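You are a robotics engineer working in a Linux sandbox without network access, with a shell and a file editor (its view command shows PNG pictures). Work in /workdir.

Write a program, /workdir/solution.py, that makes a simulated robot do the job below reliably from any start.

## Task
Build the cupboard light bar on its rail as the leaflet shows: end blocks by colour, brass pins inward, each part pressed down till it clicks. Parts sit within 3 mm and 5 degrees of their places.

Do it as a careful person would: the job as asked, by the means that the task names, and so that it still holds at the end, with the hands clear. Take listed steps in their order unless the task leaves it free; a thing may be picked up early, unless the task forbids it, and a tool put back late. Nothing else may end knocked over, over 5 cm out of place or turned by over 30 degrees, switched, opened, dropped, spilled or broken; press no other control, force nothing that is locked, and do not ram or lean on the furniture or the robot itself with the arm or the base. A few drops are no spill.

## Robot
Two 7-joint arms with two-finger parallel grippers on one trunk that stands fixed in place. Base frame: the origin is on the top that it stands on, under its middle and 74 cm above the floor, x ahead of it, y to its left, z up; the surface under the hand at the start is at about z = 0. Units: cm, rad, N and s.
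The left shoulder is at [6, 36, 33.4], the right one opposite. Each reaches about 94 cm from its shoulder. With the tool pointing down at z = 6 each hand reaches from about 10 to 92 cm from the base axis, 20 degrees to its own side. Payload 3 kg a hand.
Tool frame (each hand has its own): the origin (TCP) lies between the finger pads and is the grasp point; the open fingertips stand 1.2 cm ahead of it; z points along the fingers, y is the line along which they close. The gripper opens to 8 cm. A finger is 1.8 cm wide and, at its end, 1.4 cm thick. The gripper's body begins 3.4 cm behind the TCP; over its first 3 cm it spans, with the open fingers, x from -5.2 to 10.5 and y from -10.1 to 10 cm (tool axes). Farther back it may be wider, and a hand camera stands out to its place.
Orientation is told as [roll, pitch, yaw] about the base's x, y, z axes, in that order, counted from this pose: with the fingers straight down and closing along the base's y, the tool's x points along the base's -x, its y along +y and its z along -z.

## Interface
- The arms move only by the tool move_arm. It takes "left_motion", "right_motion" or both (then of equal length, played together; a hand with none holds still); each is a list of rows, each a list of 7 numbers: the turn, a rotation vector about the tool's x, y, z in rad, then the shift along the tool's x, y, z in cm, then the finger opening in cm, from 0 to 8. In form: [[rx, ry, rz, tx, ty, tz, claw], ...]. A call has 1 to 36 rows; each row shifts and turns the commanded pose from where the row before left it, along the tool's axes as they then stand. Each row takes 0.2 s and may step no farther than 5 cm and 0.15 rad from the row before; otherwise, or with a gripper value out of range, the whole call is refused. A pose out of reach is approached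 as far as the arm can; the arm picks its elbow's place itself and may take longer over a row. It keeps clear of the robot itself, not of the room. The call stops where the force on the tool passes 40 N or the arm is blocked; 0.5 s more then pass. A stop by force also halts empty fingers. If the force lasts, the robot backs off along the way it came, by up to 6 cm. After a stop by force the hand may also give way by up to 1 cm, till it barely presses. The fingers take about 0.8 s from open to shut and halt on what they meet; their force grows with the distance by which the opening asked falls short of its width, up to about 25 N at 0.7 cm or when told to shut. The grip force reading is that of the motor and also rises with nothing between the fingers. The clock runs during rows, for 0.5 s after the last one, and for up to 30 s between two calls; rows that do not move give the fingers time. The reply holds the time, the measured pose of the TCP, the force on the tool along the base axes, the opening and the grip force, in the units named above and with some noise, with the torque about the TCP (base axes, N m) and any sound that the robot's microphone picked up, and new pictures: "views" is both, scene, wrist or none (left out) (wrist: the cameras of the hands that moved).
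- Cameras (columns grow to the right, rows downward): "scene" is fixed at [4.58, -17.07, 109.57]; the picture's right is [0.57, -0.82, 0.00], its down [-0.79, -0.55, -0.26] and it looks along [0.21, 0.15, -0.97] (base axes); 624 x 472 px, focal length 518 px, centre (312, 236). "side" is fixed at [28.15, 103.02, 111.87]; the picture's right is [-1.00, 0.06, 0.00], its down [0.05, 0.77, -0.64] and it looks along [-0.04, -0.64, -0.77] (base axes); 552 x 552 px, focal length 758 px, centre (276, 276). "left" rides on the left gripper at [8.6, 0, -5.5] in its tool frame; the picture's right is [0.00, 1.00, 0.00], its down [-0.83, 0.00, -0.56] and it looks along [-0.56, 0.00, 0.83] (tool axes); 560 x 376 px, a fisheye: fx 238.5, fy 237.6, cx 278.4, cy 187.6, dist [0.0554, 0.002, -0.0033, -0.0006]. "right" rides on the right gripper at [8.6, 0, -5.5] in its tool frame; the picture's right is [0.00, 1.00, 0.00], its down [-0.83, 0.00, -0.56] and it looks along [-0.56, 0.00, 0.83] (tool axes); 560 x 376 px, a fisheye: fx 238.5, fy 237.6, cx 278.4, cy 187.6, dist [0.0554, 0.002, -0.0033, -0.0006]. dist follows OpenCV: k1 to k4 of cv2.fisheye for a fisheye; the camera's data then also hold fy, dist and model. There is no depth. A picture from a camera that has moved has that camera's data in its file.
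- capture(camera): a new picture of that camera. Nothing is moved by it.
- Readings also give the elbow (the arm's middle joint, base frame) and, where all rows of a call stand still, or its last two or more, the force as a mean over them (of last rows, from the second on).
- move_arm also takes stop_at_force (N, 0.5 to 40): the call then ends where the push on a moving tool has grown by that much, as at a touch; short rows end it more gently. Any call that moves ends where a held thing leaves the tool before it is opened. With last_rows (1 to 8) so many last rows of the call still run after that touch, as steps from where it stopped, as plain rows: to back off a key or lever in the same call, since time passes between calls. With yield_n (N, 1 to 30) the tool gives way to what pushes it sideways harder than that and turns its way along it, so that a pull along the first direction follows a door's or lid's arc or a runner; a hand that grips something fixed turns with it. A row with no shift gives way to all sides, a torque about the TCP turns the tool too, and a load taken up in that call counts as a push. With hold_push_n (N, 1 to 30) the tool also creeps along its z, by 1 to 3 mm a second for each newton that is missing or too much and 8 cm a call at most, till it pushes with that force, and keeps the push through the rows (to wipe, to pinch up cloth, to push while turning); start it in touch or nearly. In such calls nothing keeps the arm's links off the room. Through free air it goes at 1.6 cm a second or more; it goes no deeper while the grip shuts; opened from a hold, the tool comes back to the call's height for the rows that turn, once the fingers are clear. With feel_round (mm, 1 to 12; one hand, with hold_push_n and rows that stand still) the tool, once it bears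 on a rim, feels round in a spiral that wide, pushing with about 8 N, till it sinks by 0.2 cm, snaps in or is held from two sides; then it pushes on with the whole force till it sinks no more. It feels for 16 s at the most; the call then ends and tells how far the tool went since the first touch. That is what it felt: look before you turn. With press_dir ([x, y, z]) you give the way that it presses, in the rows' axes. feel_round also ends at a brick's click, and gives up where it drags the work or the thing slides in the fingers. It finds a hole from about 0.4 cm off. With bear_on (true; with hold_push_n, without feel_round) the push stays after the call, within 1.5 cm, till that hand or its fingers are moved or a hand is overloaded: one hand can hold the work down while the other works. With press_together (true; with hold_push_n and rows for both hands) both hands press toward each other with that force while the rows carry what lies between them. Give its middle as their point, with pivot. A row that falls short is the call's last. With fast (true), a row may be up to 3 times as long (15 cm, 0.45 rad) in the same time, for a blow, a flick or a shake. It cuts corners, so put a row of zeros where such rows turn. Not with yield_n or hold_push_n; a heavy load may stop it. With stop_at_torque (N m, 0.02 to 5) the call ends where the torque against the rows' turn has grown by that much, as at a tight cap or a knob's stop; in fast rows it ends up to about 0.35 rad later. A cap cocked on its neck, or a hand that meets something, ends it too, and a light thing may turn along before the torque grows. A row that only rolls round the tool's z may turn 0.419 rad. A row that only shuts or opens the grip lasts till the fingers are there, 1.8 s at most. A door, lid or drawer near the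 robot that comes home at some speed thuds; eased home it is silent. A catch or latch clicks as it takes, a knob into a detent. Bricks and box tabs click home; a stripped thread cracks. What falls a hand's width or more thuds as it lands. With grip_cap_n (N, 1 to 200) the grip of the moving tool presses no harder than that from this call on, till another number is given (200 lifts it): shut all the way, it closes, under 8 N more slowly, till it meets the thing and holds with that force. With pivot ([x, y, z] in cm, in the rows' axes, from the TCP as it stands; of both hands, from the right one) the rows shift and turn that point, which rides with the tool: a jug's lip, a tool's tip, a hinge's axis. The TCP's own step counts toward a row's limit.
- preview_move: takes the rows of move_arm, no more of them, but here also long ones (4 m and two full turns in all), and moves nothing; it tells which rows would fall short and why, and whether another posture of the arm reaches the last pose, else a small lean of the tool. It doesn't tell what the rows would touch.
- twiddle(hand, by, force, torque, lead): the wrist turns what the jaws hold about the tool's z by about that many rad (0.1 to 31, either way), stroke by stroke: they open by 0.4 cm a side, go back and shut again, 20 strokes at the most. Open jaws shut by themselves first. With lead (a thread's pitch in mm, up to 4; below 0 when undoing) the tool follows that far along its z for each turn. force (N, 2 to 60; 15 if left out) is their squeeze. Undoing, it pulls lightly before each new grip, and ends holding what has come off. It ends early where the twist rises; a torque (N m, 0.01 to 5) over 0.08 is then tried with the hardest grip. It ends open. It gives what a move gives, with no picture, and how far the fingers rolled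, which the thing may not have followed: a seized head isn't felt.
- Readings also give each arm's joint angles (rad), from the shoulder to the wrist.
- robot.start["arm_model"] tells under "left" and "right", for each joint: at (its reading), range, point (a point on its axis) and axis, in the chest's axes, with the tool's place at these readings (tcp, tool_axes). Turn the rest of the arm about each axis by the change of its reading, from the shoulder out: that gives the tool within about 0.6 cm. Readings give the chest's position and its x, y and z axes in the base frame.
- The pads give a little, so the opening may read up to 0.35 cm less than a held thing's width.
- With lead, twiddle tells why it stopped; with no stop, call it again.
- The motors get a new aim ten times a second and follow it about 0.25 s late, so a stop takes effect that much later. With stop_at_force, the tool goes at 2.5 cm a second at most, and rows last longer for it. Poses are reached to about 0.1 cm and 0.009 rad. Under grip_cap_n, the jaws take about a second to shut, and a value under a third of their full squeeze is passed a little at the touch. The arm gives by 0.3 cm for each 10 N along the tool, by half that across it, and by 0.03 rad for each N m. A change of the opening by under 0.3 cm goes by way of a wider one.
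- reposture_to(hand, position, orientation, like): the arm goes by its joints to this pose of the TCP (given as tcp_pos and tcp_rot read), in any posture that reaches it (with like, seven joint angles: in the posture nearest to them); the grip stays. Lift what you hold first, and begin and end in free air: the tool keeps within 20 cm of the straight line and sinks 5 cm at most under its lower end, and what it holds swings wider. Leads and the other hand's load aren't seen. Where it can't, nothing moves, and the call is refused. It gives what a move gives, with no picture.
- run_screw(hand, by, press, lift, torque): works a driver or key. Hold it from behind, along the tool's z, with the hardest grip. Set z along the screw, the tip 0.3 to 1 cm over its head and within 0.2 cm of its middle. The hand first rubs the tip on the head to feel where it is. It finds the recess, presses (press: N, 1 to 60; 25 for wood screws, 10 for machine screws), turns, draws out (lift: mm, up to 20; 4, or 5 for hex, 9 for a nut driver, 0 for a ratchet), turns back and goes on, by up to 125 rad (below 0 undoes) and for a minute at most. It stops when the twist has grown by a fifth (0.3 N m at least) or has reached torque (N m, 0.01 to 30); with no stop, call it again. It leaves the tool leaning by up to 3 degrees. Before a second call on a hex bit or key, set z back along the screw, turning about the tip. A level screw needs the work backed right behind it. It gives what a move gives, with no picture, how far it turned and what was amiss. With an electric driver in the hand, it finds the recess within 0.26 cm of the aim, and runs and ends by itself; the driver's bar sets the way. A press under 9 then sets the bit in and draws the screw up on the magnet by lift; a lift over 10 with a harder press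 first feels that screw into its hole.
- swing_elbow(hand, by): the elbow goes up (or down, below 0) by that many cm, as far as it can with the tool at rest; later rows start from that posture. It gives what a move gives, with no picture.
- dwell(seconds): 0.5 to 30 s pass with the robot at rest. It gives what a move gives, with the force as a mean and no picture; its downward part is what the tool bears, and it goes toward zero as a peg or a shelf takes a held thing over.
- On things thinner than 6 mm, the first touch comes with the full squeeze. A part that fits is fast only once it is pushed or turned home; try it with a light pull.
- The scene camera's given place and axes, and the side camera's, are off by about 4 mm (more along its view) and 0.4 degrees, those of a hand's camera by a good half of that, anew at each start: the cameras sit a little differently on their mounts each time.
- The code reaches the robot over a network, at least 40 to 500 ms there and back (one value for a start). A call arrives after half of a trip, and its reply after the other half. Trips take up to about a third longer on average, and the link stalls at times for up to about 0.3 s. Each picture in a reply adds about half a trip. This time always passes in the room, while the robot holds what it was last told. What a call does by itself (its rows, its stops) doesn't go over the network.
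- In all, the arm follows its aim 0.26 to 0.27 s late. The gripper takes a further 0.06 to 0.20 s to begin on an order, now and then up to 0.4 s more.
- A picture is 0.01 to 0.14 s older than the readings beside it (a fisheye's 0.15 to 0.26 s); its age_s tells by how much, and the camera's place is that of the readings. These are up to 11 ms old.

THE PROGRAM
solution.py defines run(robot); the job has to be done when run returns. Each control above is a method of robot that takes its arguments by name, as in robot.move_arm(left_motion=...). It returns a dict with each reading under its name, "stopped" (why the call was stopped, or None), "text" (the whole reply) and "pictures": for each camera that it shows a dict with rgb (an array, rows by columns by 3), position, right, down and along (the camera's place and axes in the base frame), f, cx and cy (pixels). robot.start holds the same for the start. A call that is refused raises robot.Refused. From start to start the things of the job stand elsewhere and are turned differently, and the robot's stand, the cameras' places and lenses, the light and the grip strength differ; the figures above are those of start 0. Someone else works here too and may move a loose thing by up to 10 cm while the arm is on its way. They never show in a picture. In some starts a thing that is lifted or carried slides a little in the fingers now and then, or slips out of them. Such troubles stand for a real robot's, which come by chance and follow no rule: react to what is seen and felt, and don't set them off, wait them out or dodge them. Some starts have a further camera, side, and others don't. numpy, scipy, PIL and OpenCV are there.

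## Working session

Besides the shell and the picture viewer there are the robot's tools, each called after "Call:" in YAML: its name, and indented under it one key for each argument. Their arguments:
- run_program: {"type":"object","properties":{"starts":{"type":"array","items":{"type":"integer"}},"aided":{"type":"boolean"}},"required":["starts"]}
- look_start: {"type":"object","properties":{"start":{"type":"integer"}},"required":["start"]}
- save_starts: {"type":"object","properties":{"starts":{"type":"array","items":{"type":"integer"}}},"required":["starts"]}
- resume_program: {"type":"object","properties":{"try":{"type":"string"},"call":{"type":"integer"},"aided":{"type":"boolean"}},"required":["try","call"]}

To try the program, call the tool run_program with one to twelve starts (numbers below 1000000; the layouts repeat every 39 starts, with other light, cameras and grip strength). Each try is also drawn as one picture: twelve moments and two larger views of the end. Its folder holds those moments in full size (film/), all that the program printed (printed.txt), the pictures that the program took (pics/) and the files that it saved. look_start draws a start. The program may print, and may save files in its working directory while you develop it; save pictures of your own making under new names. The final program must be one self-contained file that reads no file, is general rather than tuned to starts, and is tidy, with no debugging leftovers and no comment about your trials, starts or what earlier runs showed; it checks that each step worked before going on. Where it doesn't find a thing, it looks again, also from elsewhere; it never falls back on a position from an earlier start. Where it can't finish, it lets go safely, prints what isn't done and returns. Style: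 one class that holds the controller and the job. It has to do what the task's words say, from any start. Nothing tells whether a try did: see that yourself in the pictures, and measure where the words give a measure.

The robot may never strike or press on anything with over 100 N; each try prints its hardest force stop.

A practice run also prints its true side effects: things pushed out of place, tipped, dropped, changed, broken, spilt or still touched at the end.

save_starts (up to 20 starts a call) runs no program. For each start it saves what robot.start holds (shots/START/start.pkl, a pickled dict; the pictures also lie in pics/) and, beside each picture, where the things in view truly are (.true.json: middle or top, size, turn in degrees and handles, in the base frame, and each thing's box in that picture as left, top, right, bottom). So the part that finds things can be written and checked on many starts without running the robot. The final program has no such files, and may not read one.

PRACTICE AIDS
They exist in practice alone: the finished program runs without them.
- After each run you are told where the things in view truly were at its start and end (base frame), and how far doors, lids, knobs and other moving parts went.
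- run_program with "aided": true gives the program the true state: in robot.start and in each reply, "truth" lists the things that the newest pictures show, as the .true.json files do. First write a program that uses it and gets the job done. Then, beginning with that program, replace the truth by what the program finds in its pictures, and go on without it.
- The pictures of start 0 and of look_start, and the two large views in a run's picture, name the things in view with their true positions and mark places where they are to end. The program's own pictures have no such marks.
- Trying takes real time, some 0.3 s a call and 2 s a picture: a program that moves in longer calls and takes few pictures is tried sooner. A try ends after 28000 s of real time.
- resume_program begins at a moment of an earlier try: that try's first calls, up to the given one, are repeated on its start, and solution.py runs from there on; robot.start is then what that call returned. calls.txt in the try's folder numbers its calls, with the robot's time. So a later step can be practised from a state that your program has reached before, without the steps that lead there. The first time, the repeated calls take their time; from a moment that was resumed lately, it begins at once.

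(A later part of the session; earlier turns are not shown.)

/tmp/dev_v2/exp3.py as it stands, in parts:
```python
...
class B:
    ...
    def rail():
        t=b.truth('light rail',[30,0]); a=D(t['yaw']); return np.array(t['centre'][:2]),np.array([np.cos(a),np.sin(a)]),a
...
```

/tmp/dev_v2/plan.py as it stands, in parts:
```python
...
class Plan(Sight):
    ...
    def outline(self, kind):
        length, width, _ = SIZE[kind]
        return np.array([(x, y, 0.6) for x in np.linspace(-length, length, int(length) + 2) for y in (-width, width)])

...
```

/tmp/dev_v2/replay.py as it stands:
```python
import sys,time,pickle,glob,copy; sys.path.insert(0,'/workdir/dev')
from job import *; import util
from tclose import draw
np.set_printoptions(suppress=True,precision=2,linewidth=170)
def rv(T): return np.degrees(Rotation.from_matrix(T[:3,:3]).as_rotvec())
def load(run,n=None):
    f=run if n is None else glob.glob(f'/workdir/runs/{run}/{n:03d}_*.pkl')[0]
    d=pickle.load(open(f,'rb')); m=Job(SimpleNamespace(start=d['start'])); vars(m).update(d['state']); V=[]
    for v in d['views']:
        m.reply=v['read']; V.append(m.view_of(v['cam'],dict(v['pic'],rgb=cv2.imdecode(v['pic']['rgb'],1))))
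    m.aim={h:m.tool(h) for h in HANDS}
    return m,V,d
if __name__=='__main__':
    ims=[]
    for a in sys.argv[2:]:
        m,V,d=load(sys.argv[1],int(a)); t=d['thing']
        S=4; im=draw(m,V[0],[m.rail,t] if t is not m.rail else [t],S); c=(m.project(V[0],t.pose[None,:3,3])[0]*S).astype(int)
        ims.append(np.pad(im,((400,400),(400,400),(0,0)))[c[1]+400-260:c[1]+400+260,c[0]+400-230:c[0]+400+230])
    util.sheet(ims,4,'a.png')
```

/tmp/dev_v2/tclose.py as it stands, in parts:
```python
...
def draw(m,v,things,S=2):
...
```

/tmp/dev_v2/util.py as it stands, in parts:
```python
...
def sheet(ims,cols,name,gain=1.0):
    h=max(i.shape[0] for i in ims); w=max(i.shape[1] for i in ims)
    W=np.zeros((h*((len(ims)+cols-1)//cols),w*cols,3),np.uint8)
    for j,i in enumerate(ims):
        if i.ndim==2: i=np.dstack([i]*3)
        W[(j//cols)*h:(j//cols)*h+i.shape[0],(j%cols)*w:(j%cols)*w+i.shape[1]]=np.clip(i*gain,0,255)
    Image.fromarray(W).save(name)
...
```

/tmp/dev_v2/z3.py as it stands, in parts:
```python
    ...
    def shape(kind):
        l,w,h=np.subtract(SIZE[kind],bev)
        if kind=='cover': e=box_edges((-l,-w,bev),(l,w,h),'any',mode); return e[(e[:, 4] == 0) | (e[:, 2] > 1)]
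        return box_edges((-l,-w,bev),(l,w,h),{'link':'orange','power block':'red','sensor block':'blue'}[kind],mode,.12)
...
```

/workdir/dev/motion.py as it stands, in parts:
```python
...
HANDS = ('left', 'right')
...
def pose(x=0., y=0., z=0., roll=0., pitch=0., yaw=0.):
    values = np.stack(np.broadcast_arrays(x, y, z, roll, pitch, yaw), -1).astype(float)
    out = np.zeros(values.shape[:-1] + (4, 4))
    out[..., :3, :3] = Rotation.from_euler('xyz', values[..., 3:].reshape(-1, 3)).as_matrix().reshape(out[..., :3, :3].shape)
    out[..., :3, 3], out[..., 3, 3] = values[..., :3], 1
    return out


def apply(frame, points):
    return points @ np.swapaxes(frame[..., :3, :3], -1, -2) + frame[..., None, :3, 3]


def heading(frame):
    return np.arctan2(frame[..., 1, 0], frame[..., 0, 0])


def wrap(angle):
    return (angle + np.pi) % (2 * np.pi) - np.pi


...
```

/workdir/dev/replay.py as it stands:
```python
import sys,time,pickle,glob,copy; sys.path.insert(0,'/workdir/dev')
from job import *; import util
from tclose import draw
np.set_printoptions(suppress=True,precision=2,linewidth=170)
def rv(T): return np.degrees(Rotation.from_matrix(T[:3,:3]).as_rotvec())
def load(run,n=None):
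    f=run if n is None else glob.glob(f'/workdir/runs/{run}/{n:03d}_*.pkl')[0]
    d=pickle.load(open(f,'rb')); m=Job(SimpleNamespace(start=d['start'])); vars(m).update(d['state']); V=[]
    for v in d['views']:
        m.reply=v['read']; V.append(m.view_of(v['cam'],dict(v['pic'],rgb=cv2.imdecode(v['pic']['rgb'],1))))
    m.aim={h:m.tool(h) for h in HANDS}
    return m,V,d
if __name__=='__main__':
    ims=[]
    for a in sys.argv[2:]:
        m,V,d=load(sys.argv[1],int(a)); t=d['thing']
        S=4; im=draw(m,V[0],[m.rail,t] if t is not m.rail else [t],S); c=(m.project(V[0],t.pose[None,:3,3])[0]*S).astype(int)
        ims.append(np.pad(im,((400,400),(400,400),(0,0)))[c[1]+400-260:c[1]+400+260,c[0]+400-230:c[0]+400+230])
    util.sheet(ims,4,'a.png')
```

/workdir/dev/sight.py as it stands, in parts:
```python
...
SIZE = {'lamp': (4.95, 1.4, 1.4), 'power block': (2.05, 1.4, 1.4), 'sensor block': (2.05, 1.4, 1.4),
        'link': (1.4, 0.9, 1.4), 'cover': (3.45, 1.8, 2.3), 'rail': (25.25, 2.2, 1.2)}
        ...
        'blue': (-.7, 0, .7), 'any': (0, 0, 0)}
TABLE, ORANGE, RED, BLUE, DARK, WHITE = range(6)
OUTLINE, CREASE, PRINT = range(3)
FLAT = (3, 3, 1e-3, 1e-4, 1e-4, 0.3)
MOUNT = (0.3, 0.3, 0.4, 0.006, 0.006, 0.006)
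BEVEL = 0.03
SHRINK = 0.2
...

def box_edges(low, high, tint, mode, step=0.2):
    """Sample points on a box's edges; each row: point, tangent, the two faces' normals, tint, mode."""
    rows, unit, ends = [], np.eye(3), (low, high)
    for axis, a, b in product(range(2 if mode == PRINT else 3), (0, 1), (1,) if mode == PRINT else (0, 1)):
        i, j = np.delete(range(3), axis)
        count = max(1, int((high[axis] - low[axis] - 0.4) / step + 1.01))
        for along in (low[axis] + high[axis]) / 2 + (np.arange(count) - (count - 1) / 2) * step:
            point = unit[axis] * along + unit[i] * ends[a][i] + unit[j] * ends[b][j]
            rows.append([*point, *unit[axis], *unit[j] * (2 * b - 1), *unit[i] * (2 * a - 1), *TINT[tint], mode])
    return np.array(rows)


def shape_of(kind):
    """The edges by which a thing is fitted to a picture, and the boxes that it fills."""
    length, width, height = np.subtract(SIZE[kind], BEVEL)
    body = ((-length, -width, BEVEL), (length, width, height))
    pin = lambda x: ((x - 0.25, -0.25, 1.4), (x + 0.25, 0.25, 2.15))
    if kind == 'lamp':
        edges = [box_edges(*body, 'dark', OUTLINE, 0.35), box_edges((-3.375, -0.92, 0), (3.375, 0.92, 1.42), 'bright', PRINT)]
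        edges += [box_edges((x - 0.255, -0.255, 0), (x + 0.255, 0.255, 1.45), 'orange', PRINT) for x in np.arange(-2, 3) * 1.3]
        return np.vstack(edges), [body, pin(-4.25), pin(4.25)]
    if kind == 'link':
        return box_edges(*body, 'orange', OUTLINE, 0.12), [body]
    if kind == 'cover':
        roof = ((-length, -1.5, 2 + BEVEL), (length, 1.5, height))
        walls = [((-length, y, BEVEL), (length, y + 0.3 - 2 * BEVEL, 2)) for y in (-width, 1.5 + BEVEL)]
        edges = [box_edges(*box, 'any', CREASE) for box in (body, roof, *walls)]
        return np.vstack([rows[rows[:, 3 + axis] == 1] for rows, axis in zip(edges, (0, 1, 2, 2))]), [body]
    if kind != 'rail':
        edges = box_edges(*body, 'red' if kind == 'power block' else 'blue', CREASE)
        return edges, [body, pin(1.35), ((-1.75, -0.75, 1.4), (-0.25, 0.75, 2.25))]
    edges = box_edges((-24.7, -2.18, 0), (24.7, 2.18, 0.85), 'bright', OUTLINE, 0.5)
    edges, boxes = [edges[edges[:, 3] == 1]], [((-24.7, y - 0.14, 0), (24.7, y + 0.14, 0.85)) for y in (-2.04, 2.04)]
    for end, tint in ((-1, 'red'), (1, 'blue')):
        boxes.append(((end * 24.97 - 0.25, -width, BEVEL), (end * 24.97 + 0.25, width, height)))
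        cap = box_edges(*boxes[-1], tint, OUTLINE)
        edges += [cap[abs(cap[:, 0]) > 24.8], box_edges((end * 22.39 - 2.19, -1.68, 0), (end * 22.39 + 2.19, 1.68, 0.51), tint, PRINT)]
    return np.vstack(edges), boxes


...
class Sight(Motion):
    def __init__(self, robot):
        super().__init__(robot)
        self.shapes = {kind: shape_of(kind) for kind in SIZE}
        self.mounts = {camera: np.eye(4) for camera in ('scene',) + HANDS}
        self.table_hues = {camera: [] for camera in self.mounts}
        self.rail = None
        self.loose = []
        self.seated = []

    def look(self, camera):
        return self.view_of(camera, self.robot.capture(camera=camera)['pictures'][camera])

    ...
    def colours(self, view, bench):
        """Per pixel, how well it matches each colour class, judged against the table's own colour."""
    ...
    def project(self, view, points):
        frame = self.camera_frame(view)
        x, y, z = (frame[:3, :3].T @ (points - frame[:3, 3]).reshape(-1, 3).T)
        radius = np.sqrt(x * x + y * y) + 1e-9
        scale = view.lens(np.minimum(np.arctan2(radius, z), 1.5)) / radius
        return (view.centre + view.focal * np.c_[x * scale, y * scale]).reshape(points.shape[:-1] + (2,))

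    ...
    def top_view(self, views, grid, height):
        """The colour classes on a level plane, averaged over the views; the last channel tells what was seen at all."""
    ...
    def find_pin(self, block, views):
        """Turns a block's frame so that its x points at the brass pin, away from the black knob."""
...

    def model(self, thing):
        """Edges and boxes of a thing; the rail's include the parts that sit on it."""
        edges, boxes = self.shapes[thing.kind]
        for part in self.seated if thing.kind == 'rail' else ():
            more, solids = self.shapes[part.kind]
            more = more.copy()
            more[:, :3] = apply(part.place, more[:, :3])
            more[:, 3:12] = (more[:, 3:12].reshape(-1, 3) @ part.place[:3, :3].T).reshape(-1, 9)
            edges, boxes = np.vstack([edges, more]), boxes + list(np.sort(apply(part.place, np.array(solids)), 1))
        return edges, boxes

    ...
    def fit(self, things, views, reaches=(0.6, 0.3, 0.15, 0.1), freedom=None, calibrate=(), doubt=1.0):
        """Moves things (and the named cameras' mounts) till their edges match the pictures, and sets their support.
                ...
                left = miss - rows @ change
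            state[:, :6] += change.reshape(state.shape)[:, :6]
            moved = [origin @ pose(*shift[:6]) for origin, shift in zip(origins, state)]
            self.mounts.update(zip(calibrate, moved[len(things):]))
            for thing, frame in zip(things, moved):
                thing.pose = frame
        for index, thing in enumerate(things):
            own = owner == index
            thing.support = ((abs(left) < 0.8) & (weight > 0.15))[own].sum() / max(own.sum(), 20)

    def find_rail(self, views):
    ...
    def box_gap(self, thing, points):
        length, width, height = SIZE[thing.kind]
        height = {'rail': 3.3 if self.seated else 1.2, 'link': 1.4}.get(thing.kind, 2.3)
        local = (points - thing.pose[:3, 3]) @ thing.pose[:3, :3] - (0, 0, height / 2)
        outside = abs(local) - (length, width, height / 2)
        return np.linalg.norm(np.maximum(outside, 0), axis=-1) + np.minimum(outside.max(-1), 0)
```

View /workdir/dev/a.png

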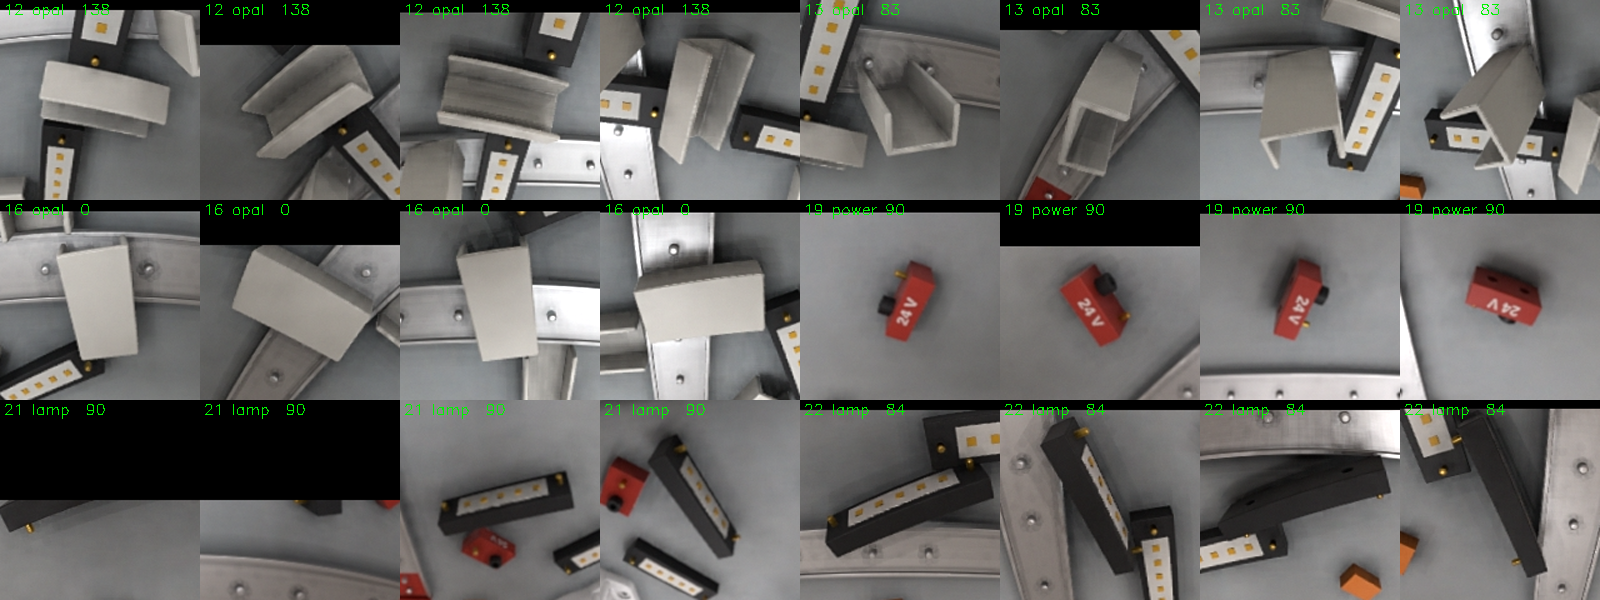

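```bash
cd /workdir/dev; python - <<'EOF'
s=open('sight.py').read()
s=s.replace("""TABLE, ORANGE, RED, BLUE, DARK, WHITE = range(6)
""","""TABLE, ORANGE, RED, BLUE, DARK, WHITE = range(6)
# How much each of these colour classes, and being seen at all, speaks for a kind of part.
LOOKS = {'lamp': (0, 0.6, 0, 0, 1, 0.6, 0), 'power block': (0, 0, 1, 0, 0.3, 0, 0), 'sensor block': (0, 0, 0, 1, 0.3, 0, 0),
         'link': (0, 1, 0, 0, 0, 0, 0), 'cover': (-0.8, -0.8, -0.8, -0.8, -0.7, 0.2, 0.8)}
""")
s=s.replace("""FLAT = (3, 3, 1e-3, 1e-4, 1e-4, 0.3)
""","""FLAT = (3, 3, 1e-3, 1e-4, 1e-4, 0.3)
FREE = (1, 1, 1, 0.3, 0.3, 0.3)
""")
s=s.replace('''def shape_of(kind):''','''def openings(spots, length=0.28, width=0.28):
    """The edges of dark openings in a part's underside."""
    rows = np.vstack([box_edges((x - length, -width, 0), (x + length, width, 0), 'dark', PRINT, 0.15) for x in spots])
    rows[:, [5, 8, 11]] *= -1
    return rows


def shape_of(kind):''')
s=s.replace("""        return np.vstack(edges), [body, pin(-4.25), pin(4.25)]""","""        return np.vstack(edges + [openings((-2.5, 2.5))]), [body, pin(-4.25), pin(4.25)]""")
s=s.replace("""        return box_edges(*body, 'orange', OUTLINE, 0.12), [body]""","""        return np.vstack([box_edges(*body, 'orange', OUTLINE, 0.12), openings((-0.75, 0.75))]), [body]""")
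s=s.replace("""        edges = [box_edges(*box, 'any', CREASE) for box in (body, roof, *walls)]
        return np.vstack([rows[rows[:, 3 + axis] == 1] for rows, axis in zip(edges, (0, 1, 2, 2))]), [body]""","""        edges = [box_edges(*box, 'any', CREASE) for box in (body, roof, *walls)] + [openings([0], length, 1.5)]
        return np.vstack([rows[rows[:, 3 + axis] == 1] for rows, axis in zip(edges, (0, 1, 2, 2, 0))]), [body]""")
s=s.replace("""        edges = box_edges(*body, 'red' if kind == 'power block' else 'blue', CREASE)
""","""        edges = np.vstack([box_edges(*body, 'red' if kind == 'power block' else 'blue', CREASE), openings((-0.75, 0.75))])
""")
s=s.replace("""            thing.support = ((abs(left) < 0.8) & (weight > 0.15))[own].sum() / max(own.sum(), 20)
""","""            hits = ((abs(left) < 0.8) & (weight > 0.15))[own].sum()
            thing.support, thing.evidence = hits / max(own.sum(), 20), hits - own.sum() / 2
""")
s=s.replace('''    def model(self, thing):''','''    def colour_boxes(self, kind, views, spot, reach):
        """Poses near a spot, in any attitude, in which all views show a part's box filled with its colour; best first."""
        step, half = 0.3, np.multiply(SIZE[kind], (1, 1, 0.5))
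        across = np.arange(-reach - half[0], reach + half[0], step)
        grid = np.dstack(np.meshgrid(spot[0] + across, spot[1] + across, indexing='ij'))
        cells = np.stack([np.dstack([grid, np.full(grid.shape[:2], z)]) for z in np.arange(step / 2, 8, step)], 2)
        volume = np.dstack([np.clip(self.top_view(views, grid, z) @ LOOKS[kind], 0, 1) for z in cells[0, 0, :, 2]]) ** 2
        for thing in self.things():
            volume[self.box_gap(thing, cells) < 0] = 0
        lattice = np.array(list(product(np.linspace(-1, 1, int(half[0]) + 2), (-1, 0, 1), (-1, 0, 1))))
        lattice = lattice[abs(lattice).max(1) == 1]
        chance = volume.ravel() ** 3 * (abs(cells[..., :2] - spot[:2]).max(-1) < reach).ravel() + 1e-9
        centres = self.random.choice(cells.reshape(-1, 3), 3000, p=chance / chance.sum())
        boxes = pose(*centres.T, *self.random.uniform(-1, 1, (3, 3000)) * ((np.pi,), (1.6 if half[0] < 4 else 0.5,), (np.pi,)))
        for spread in np.geomspace(1, 0.1, 12):
            inside, around = (ndimage.map_coordinates(volume, np.moveaxis(apply(boxes, lattice * (half + margin)) - cells[0, 0, 0], -1, 0) / step, order=1).mean(1)
                              for margin in (-0.2, 0.5))
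            order = np.argsort(0.5 * around - inside)
            kept = order[:1]
            while len(kept) < 12:
                alike = abs(abs(np.linalg.inv(boxes[kept[-1]]) @ boxes[order])[:, :3] - np.eye(4)[:3]) @ (1, 1, 1, 0.4)
                order = order[alike.max(1) > 0.6]
                kept = np.r_[kept, order[:1] if len(order) else kept[:1]]
            best = boxes[kept]
            jitter = self.random.normal(size=(6, 100, 1)) * spread * np.array([0.6, 0.6, 0.6, 0.5, 0.8 / half[0], 0.8 / half[0]])[:, None, None]
            boxes = np.concatenate([best, (best @ pose(*jitter)).reshape(-1, 4, 4)])
        return best

    def find_tumbled(self, kind, views, spot):
        """The part of this kind that lies near the spot in whatever attitude; None if there is none."""
        parts = []
        for box, roll in product(self.colour_boxes(kind, views, spot, 4)[:8], np.arange(4) * np.pi / 2):
            parts.append(SimpleNamespace(kind=kind, pose=box @ pose(roll=roll) @ pose(z=-SIZE[kind][2] / 2)))
            self.fit(parts[-1:], views, (0.6, 0.4, 0.2), [FREE])
        best = max(parts, key=lambda part: part.evidence)
        parts = [SimpleNamespace(kind=kind, pose=best.pose @ flip) for flip in (np.eye(4), pose(z=SIZE[kind][2], roll=np.pi))]
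        for part in parts:
            self.fit([part], views, (0.3, 0.15, 0.1), [FREE])
        best = max(parts, key=lambda part: part.evidence)
        best.rival = min(part.evidence for part in parts)
        self.find_pin(best, views)
        return best

    def things(self):
        """All that is known to lie on the table or to sit on the rail."""
        return self.loose + [self.rail] + [SimpleNamespace(kind=part.kind, pose=self.rail.pose @ part.place) for part in self.seated]

    def model(self, thing):''')
s=s.replace("""        self.seated = []

    def look""","""        self.seated = []
        self.random = np.random.default_rng(0)

    def look""")
s=s.replace("""        height = {'rail': 3.3 if self.seated else 1.2, 'link': 1.4}.get(thing.kind, 2.3)
""","""        height = height if thing.kind in ('rail', 'link') else 2.3
""")
open('sight.py','w').write(s)
EOF
cat > ttumb.py <<'EOF'
from replay import *
KIND={'light rail':'rail','lamp module':'lamp','power block':'power block','sensor block':'sensor block','link piece':'link','opal cover':'cover'}
fs=sorted(glob.glob('/workdir/runs/0*_start*/*_close.pkl')); ims=[]
for k in list(map(int,sys.argv[1:])) or range(len(fs)):
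    m,V,d=load(fs[k]); t=d['truth']; kind=KIND[t['name']]; t0=time.time()
    p=m.find_tumbled(kind,V,np.array(t['centre'])+(1,-1,0))
    h={'lamp':2.15,'power block':2.25,'sensor block':2.25}.get(kind,SIZE[kind][2])
    c=apply(p.pose,np.array([[0,0,h/2]]))[0]
    print(k,kind,'tilt %d/%d'%(np.degrees(np.arccos(p.pose[2,2])),t['tilt']),'yaw %d'%(np.degrees(wrap(2*(heading(p.pose)-np.radians(t['yaw']))))/2),'err',c-t['centre'],'sup %.2f ev %d rival %d'%(p.support,p.evidence,p.rival),'%.1fs'%(time.time()-t0))
EOF
OMP_NUM_THREADS=1 python ttumb.py
```

```text
0 cover tilt 158/158 yaw 0 err [-0.    0.09 -0.07] sup 0.66 ev 135 rival 46 1.4s
1 lamp tilt 170/9 yaw 0 err [ 3.84  0.16 -0.23] sup 0.56 ev 16 rival -15 1.1s
2 link tilt 20/19 yaw 0 err [-0.01  0.06 -0.06] sup 0.70 ev 63 rival 25 0.9s
3 cover tilt 163/164 yaw 0 err [-0.01  0.03 -0.11] sup 0.87 ev 329 rival 139 1.4s
4 cover tilt 163/161 yaw 0 err [-3.05  0.04  1.05] sup 0.58 ev 69 rival 43 1.3s
5 lamp tilt 132/133 yaw 0 err [ 0.02 -0.   -0.16] sup 0.55 ev 15 rival -151 1.2s
6 lamp tilt 20/21 yaw 0 err [ 0.04  0.05 -0.09] sup 0.95 ev 310 rival 129 1.3s
7 link tilt 65/15 yaw 31 err [ 2.92 -0.81  1.01] sup 0.75 ev 85 rival 75 1.1s
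8 link tilt 70/73 yaw 0 err [-0.03  0.01 -0.03] sup 0.90 ev 134 rival 119 0.9s
9 cover tilt 141/141 yaw 0 err [ 0.07 -0.01 -0.2 ] sup 0.65 ev 133 rival 60 1.3s
10 cover tilt 10/165 yaw -37 err [-2.45  3.65  2.02] sup 0.28 ev -112 rival -248 1.3s
11 lamp tilt 0/0 yaw 0 err [-0.04 -0.05 -0.05] sup 0.75 ev 144 rival 55 1.1s
12 cover tilt 137/138 yaw 0 err [-0.02 -0.   -0.06] sup 0.62 ev 102 rival 63 1.3s
13 cover tilt 139/83 yaw 76 err [ 5.05 -4.7  -2.07] sup 0.77 ev 170 rival 98 1.2s
14 lamp tilt 10/10 yaw 0 err [ 0.07 -0.03 -0.07] sup 0.58 ev 53 rival 18 1.3s
15 cover tilt 11/180 yaw 86 err [5.12 1.29 0.93] sup 0.42 ev -40 rival -113 1.3s
16 cover tilt 0/0 yaw 0 err [-0.03 -0.03 -0.07] sup 0.71 ev 118 rival -70 1.4s
17 lamp tilt 147/90 yaw 0 err [-1.65  0.46 -0.93] sup 0.64 ev 28 rival -74 1.0s
18 lamp tilt 167/9 yaw 0 err [ 0.16 -0.04 -0.74] sup 0.66 ev 57 rival 47 1.3s
19 power block tilt 90/90 yaw 0 err [-0.08 -0.02 -0.15] sup 0.59 ev 40 rival 30 1.1s
20 lamp tilt 89/90 yaw 0 err [-0.09 -0.12 -0.01] sup 0.96 ev 168 rival 74 1.0s
21 lamp tilt 135/90 yaw 0 err [-0.41  0.9  -0.68] sup 0.56 ev 12 rival -25 1.0s
22 lamp tilt 83/84 yaw 0 err [-0.1   0.06  0.  ] sup 0.66 ev 83 rival -34 1.2s
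```

```bash
cd /workdir/dev; cat > zlooks.py <<'EOF'
from replay import *
KIND={'light rail':'rail','lamp module':'lamp','power block':'power block','sensor block':'sensor block','link piece':'link','opal cover':'cover'}
fs=sorted(glob.glob('/workdir/runs/0*_start*/*_close.pkl')); ims=[]
for k in map(int,sys.argv[1:]):
    m,V,d=load(fs[k]); t=d['truth']; row=[]; row2=[]
    for v in V[:4]:
        c=m.project(v,np.array([t['centre']]))[0].astype(int); R=80; c=np.clip(c,0,(559,375))
        L=np.clip(v.colours@LOOKS[KIND[t['name']]],0,1)*200
        row.append(np.pad(v.rgb,((R,R),(R,R),(0,0)))[c[1]:c[1]+2*R,c[0]:c[0]+2*R]); row2.append(np.pad(L,R)[c[1]:c[1]+2*R,c[0]:c[0]+2*R])
    ims+=row+row2
util.sheet(ims,8,'a.png',1.3)
EOF
python zlooks.py 1 18 4 15
```

```text
(no output)
```

View /workdir/dev/a.png

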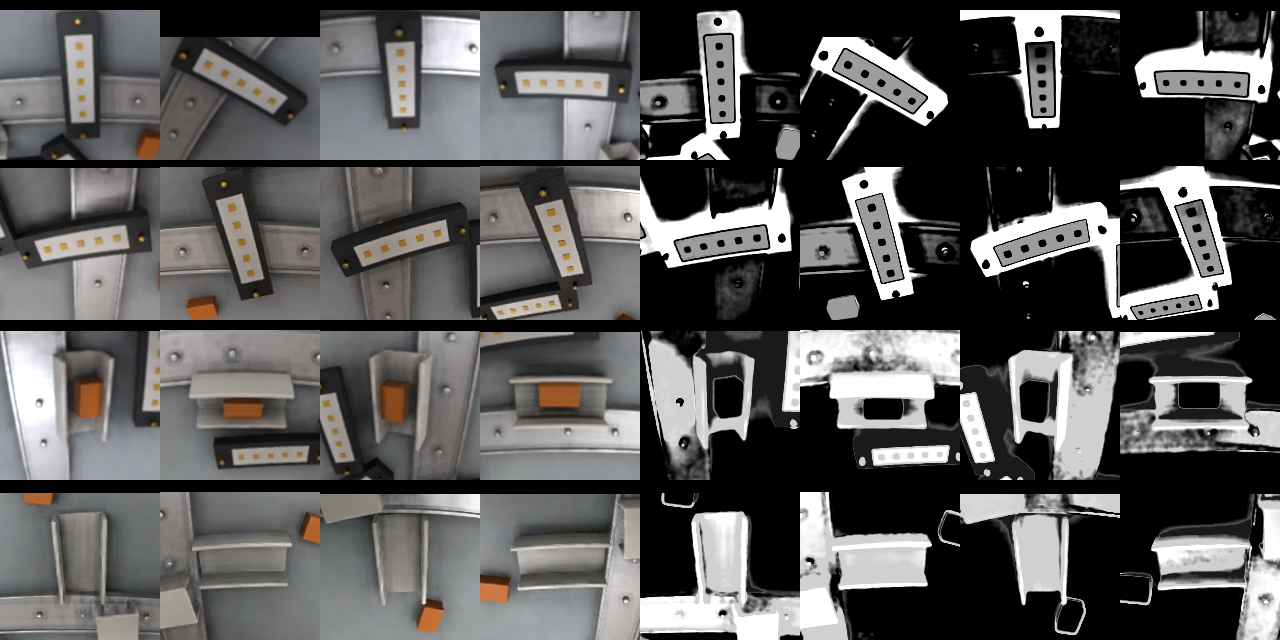

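```bash
cd /workdir/dev; python - <<'EOF'
s=open('sight.py').read()
s=s.replace("'lamp': (0, 0.6, 0, 0, 1, 0.6, 0)","'lamp': (0, 0, 0, 0, 1, 0.9, 0)").replace("(-0.8, -0.8, -0.8, -0.8, -0.7, 0.2, 0.8)","(-0.9, -0.9, -0.9, -0.9, -0.6, 0.1, 0.9)")
s=s.replace('''    def colour_boxes(self''','''    def tinted(self, kind, view):
        """The view with a single colour class, that of a kind of part; it counts less where a known thing may be its cause."""
        image = cv2.morphologyEx(np.clip(view.colours @ np.float32(LOOKS[kind]), 0, 1), cv2.MORPH_CLOSE, np.ones((7, 7)))
        known = np.zeros_like(image)
        for thing in self.things():
            if thing.kind in (kind, 'rail') or {kind, thing.kind} == {'lamp', 'cover'}:
                rings = self.project(view, apply(thing.pose, outline(thing.kind))).reshape(-1, 4, 2)
                for piece in np.hstack([rings[1:], rings[:-1]]):
                    cv2.fillConvexPoly(known, cv2.convexHull(piece.astype(np.int32)), 1)
        return SimpleNamespace(**{**vars(view), 'colours': np.dstack([image * (1 - 0.35 * known), view.free])})

    def colour_boxes(self''')
s=s.replace("""        volume = np.dstack([np.clip(self.top_view(views, grid, z) @ LOOKS[kind], 0, 1) for z in cells[0, 0, :, 2]]) ** 2
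""","""        views = [self.tinted(kind, view) for view in views]
        volume = np.dstack([self.top_view(views, grid, z)[..., 0] for z in cells[0, 0, :, 2]]) ** 2
""")
s=s.replace('''def box_edges(''','''def outline(kind):
    """Points along the four long edges of a thing's box."""
    length, width, height = SIZE[kind]
    return np.array(list(product(np.linspace(-length, length, int(length) + 2), (-width, width), (0, height))))


def box_edges(''')
a=s.index("    def find_tumbled("); b=s.index("    def things(")
s=s[:a]+'''    def find_tumbled(self, kind, views, spot):
        """The part of this kind that lies near the spot in whatever attitude; None if there is none."""
        centre, parts = pose(z=SIZE[kind][2] / 2), []
        rolls = pose(roll=np.arange(4) * np.pi / 2)
        boxes = (self.colour_boxes(kind, views, spot, 4)[:, None] @ rolls).reshape(-1, 4, 4)
        for _ in range(3):
            for box in boxes:
                parts.append(SimpleNamespace(kind=kind, pose=box @ np.linalg.inv(centre)))
                self.fit(parts[-1:], views, (0.6, 0.4, 0.2, 0.15), [FREE])
            best = max(parts, key=lambda part: part.evidence)
            jitter = pose(*self.random.normal(size=(6, 4, 1)) * np.array([0.5, 0.3, 0.4, 0.4, 0.08, 0.08])[:, None, None] * [[0], [1], [1], [1]])
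            boxes = (best.pose @ centre @ jitter @ rolls).reshape(-1, 4, 4)
        best.rival = max(part.evidence for part in parts if part.pose[:3,2]@best.pose[:3,2]<.8)
        self.find_pin(best, views)
        return best

'''+s[b:]
open('sight.py','w').write(s)
EOF
OMP_NUM_THREADS=1 python ttumb.py
```

```text
0 cover tilt 158/158 yaw 0 err [ 0.    0.1  -0.05] sup 0.67 ev 143 rival 73 3.7s
1 lamp tilt 9/9 yaw 0 err [-0.01 -0.03 -0.08] sup 0.94 ev 290 rival 115 3.1s
2 link tilt 23/19 yaw 0 err [-0.03  0.07  0.  ] sup 0.71 ev 66 rival 39 2.7s
3 cover tilt 163/164 yaw 0 err [-0.01  0.03 -0.11] sup 0.87 ev 330 rival 137 4.0s
4 cover tilt 60/161 yaw 4 err [4.98 2.86 0.59] sup 0.48 ev -9 rival -12 3.4s
5 lamp tilt 132/133 yaw 0 err [ 0.02  0.   -0.16] sup 0.55 ev 16 rival -53 3.1s
6 lamp tilt 20/21 yaw 0 err [ 0.04  0.05 -0.09] sup 0.95 ev 310 rival 130 3.4s
7 link tilt 65/15 yaw 31 err [ 2.91 -0.81  1.  ] sup 0.75 ev 85 rival 76 2.8s
8 link tilt 70/73 yaw 0 err [-0.03  0.01 -0.03] sup 0.90 ev 135 rival 119 2.5s
9 cover tilt 141/141 yaw 0 err [ 0.07 -0.02 -0.2 ] sup 0.66 ev 143 rival 59 3.7s
10 cover tilt 119/165 yaw 6 err [4.61 1.94 0.46] sup 0.44 ev -40 rival -75 3.6s
11 lamp tilt 0/0 yaw 0 err [-0.04 -0.04 -0.05] sup 0.76 ev 148 rival 61 3.2s
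12 cover tilt 137/138 yaw 0 err [-0.03  0.   -0.05] sup 0.62 ev 107 rival 56 3.8s
13 cover tilt 139/83 yaw 76 err [ 5.05 -4.71 -2.07] sup 0.75 ev 159 rival 86 3.0s
14 lamp tilt 10/10 yaw 0 err [ 0.08 -0.02 -0.06] sup 0.61 ev 72 rival 44 3.5s
15 cover tilt 179/180 yaw 0 err [ 0.04 -0.05 -0.12] sup 0.76 ev 215 rival 86 3.7s
16 cover tilt 30/0 yaw -5 err [-0.1   0.12  1.5 ] sup 0.39 ev -74 rival -127 4.3s
17 lamp tilt 89/90 yaw 0 err [-0.   -0.1  -0.05] sup 0.96 ev 168 rival 82 2.5s
18 lamp tilt 8/9 yaw 0 err [ 0.04 -0.06  0.03] sup 0.61 ev 74 rival 58 3.2s
19 power block tilt 90/90 yaw 0 err [-0.08 -0.03 -0.15] sup 0.58 ev 32 rival 29 2.8s
20 lamp tilt 89/90 yaw 0 err [-0.09 -0.12 -0.01] sup 0.96 ev 168 rival 75 2.5s
21 lamp tilt 88/90 yaw 0 err [-0.1  -0.13 -0.  ] sup 0.93 ev 157 rival 79 3.2s
22 lamp tilt 83/84 yaw 0 err [-0.1   0.06  0.  ] sup 0.66 ev 85 rival -36 3.3s
```

```bash
cd /workdir/dev; cat tclose.py | head -16; cat > zover.py <<'EOF'
from replay import *
KIND={'light rail':'rail','lamp module':'lamp','power block':'power block','sensor block':'sensor block','link piece':'link','opal cover':'cover'}
fs=sorted(glob.glob('/workdir/runs/0*_start*/*_close.pkl')); ims=[]
for k in map(int,sys.argv[1:]):
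    m,V,d=load(fs[k]); t=d['truth']; p=m.find_tumbled(KIND[t['name']],V,np.array(t['centre'])); print(p.support,p.evidence,p.rival,{c:(M[:3,3],rv(M)) for c,M in m.mounts.items()},[v.camera for v in V])
    for v in V[:4]:
        S=4; im=draw(m,v,[p],S); c=(np.clip(m.project(v,np.array([t['centre']]))[0],0,(559,375))*S).astype(int); R=170
        ims.append(np.pad(im,((R,R),(R,R),(0,0)))[c[1]:c[1]+2*R,c[0]:c[0]+2*R])
util.sheet(ims,4,'a.png')
EOF
python zover.py 19 5
```

```text
import sys,time,pickle; sys.path.insert(0,'/workdir/dev')
from sight import *; import util
np.set_printoptions(suppress=True,precision=3,linewidth=150)
KIND={'light rail':'rail','lamp module':'lamp','power block':'power block','sensor block':'sensor block','link piece':'link','opal cover':'cover'}
def draw(m,v,things,S=2):
    im=cv2.resize(np.clip(v.rgb*1.4,0,255).astype(np.uint8),None,fx=S,fy=S,interpolation=cv2.INTER_CUBIC)
    models=[m.model(t) for t in things]; solids=[(t.pose,b) for t,(_,b) in zip(things,models)]
    for t,(e,b) in zip(things,models):
        f=m.edges(v,t.pose,e,solids,0.1)
        if f:
            for p,ms,w in zip(m.project(v,f[0]),f[1],f[3]):
                c=(0,255,0) if abs(ms)<.8 and w>.15 else (255,255,0) if w>.15 else (255,0,255)
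                cv2.circle(im,tuple(np.rint((p+.5)*S-.5).astype(int)),1,c,-1)
    return im
if __name__=='__main__':
    st=util.start(4); m=Sight(SimpleNamespace(start=st)); m.view_of('right',st['pictures']['right'])
0.5967741935483871 42.0 34.0 {'scene': (array([0.34, 0.31, 0.42]), array([ 0.25, -0.32,  0.03])), 'left': (array([ 0.13, -0.02, -0.35]), array([-0.08, -0.03, -0.13])), 'right': (array([ 0.32, -0.04, -0.39]), array([-0.06, -0.2 , -0.19]))} ['left', 'left', 'left', 'left']
0.5545454545454546 18.0 -58.0 {'scene': (array([ 0.01, -0.11,  0.67]), array([-0.1 , -0.18,  0.25])), 'left': (array([-0.23,  0.12, -0.36]), array([-0.05,  0.03, -0.02])), 'right': (array([-0.12, -0.16, -0.15]), array([-0.39, -0.08,  0.09]))} ['left', 'left', 'left', 'left']
```

View /workdir/dev/a.png

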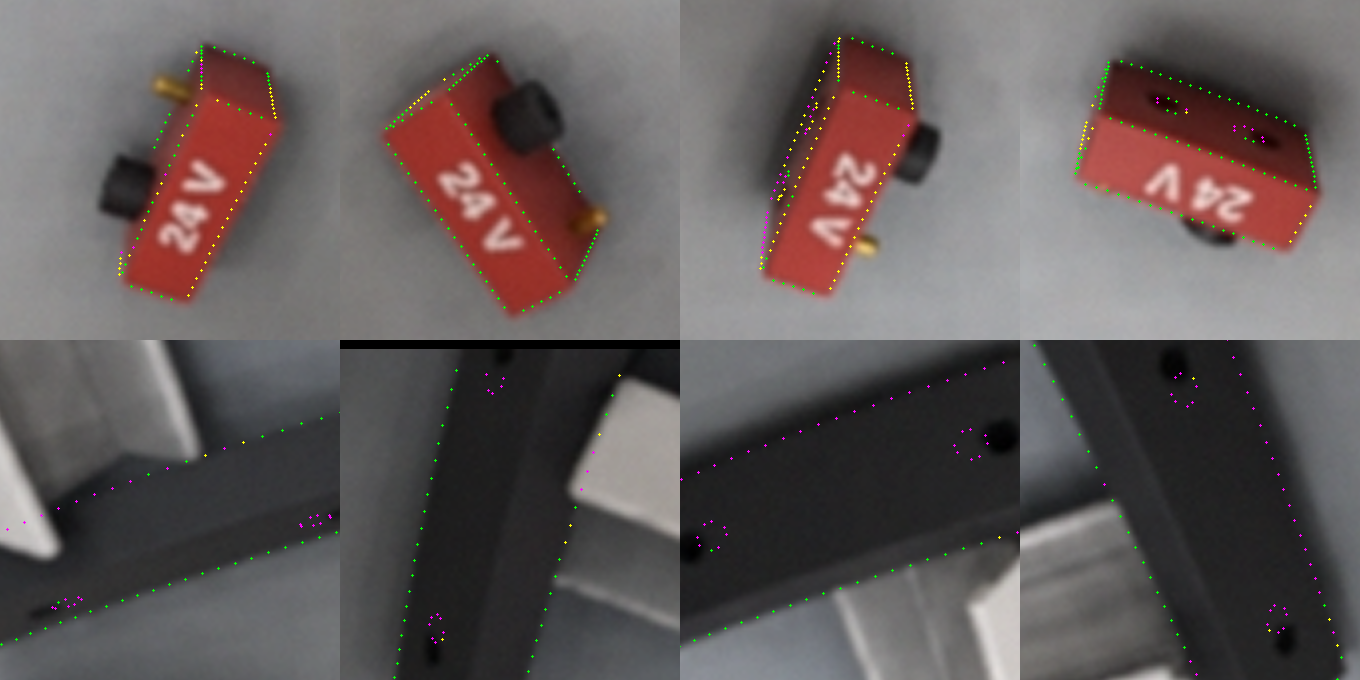

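```bash
cd /workdir/dev; python - <<'EOF'
s=open('sight.py').read()
s=s.replace("openings((-2.5, 2.5))","openings((-3, 3))").replace("CREASE), openings((-0.75, 0.75))])","CREASE), openings((-1, 1))])").replace("length=0.28, width=0.28","length=0.25, width=0.25")
s=s.replace("""            best = max(parts, key=lambda part: part.evidence)
            jitter""","""            best = max(parts, key=lambda part: part.evidence)
            self.mounts, parts = dict(mounts), [best]
            self.fit(parts, views, (0.2, 0.15), [FREE], HANDS, 0.15)
            jitter""")
s=s.replace("""        centre, parts = pose(z=SIZE[kind][2] / 2), []
""","""        centre, parts, mounts = pose(z=SIZE[kind][2] / 2), [], self.mounts
""")
s=s.replace("""            best = max(parts, key=lambda part: part.evidence)
            self.mounts,""","""            best = max(parts, key=lambda part: part.evidence)
            best.rival = max(part.evidence for part in parts if part.pose[:3,2]@best.pose[:3,2]<.8)
            self.mounts,""")
s=s.replace("""        best.rival = max(part.evidence for part in parts if part.pose[:3,2]@best.pose[:3,2]<.8)
        self.find_pin(best, views)
""","""        self.find_pin(best, views)
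        self.mounts = mounts
""")
open('sight.py','w').write(s)
EOF
OMP_NUM_THREADS=1 python ttumb.py 0 2 5 8 12 14 16 18 19 22
```

```text
0 cover tilt 159/158 yaw 0 err [ 0.02  0.06 -0.34] sup 0.75 ev 230 rival 50 3.8s
2 link tilt 24/19 yaw 0 err [-0.04  0.05 -0.01] sup 0.78 ev 88 rival 79 2.5s
5 lamp tilt 133/133 yaw 0 err [ 0.01  0.01 -0.09] sup 0.69 ev 57 rival -46 3.1s
8 link tilt 70/73 yaw 0 err [-0.02  0.01 -0.05] sup 0.96 ev 150 rival 143 2.8s
12 cover tilt 138/138 yaw 0 err [ 0.02  0.01 -0.23] sup 0.74 ev 213 rival 93 3.9s
14 lamp tilt 10/10 yaw 0 err [ 0.06 -0.03  0.01] sup 0.96 ev 314 rival 110 3.2s
16 cover tilt 27/0 yaw -4 err [-0.09  0.08  1.24] sup 0.36 ev -88 rival -183 4.1s
18 lamp tilt 8/9 yaw 0 err [ 0.02 -0.01 -0.06] sup 0.95 ev 312 rival 106 3.1s
19 power block tilt 90/90 yaw 0 err [-0.11 -0.03  0.07] sup 0.86 ev 151 rival 129 2.9s
22 lamp tilt 83/84 yaw 0 err [-0.06 -0.01 -0.03] sup 0.80 ev 151 rival 5 3.4s
```

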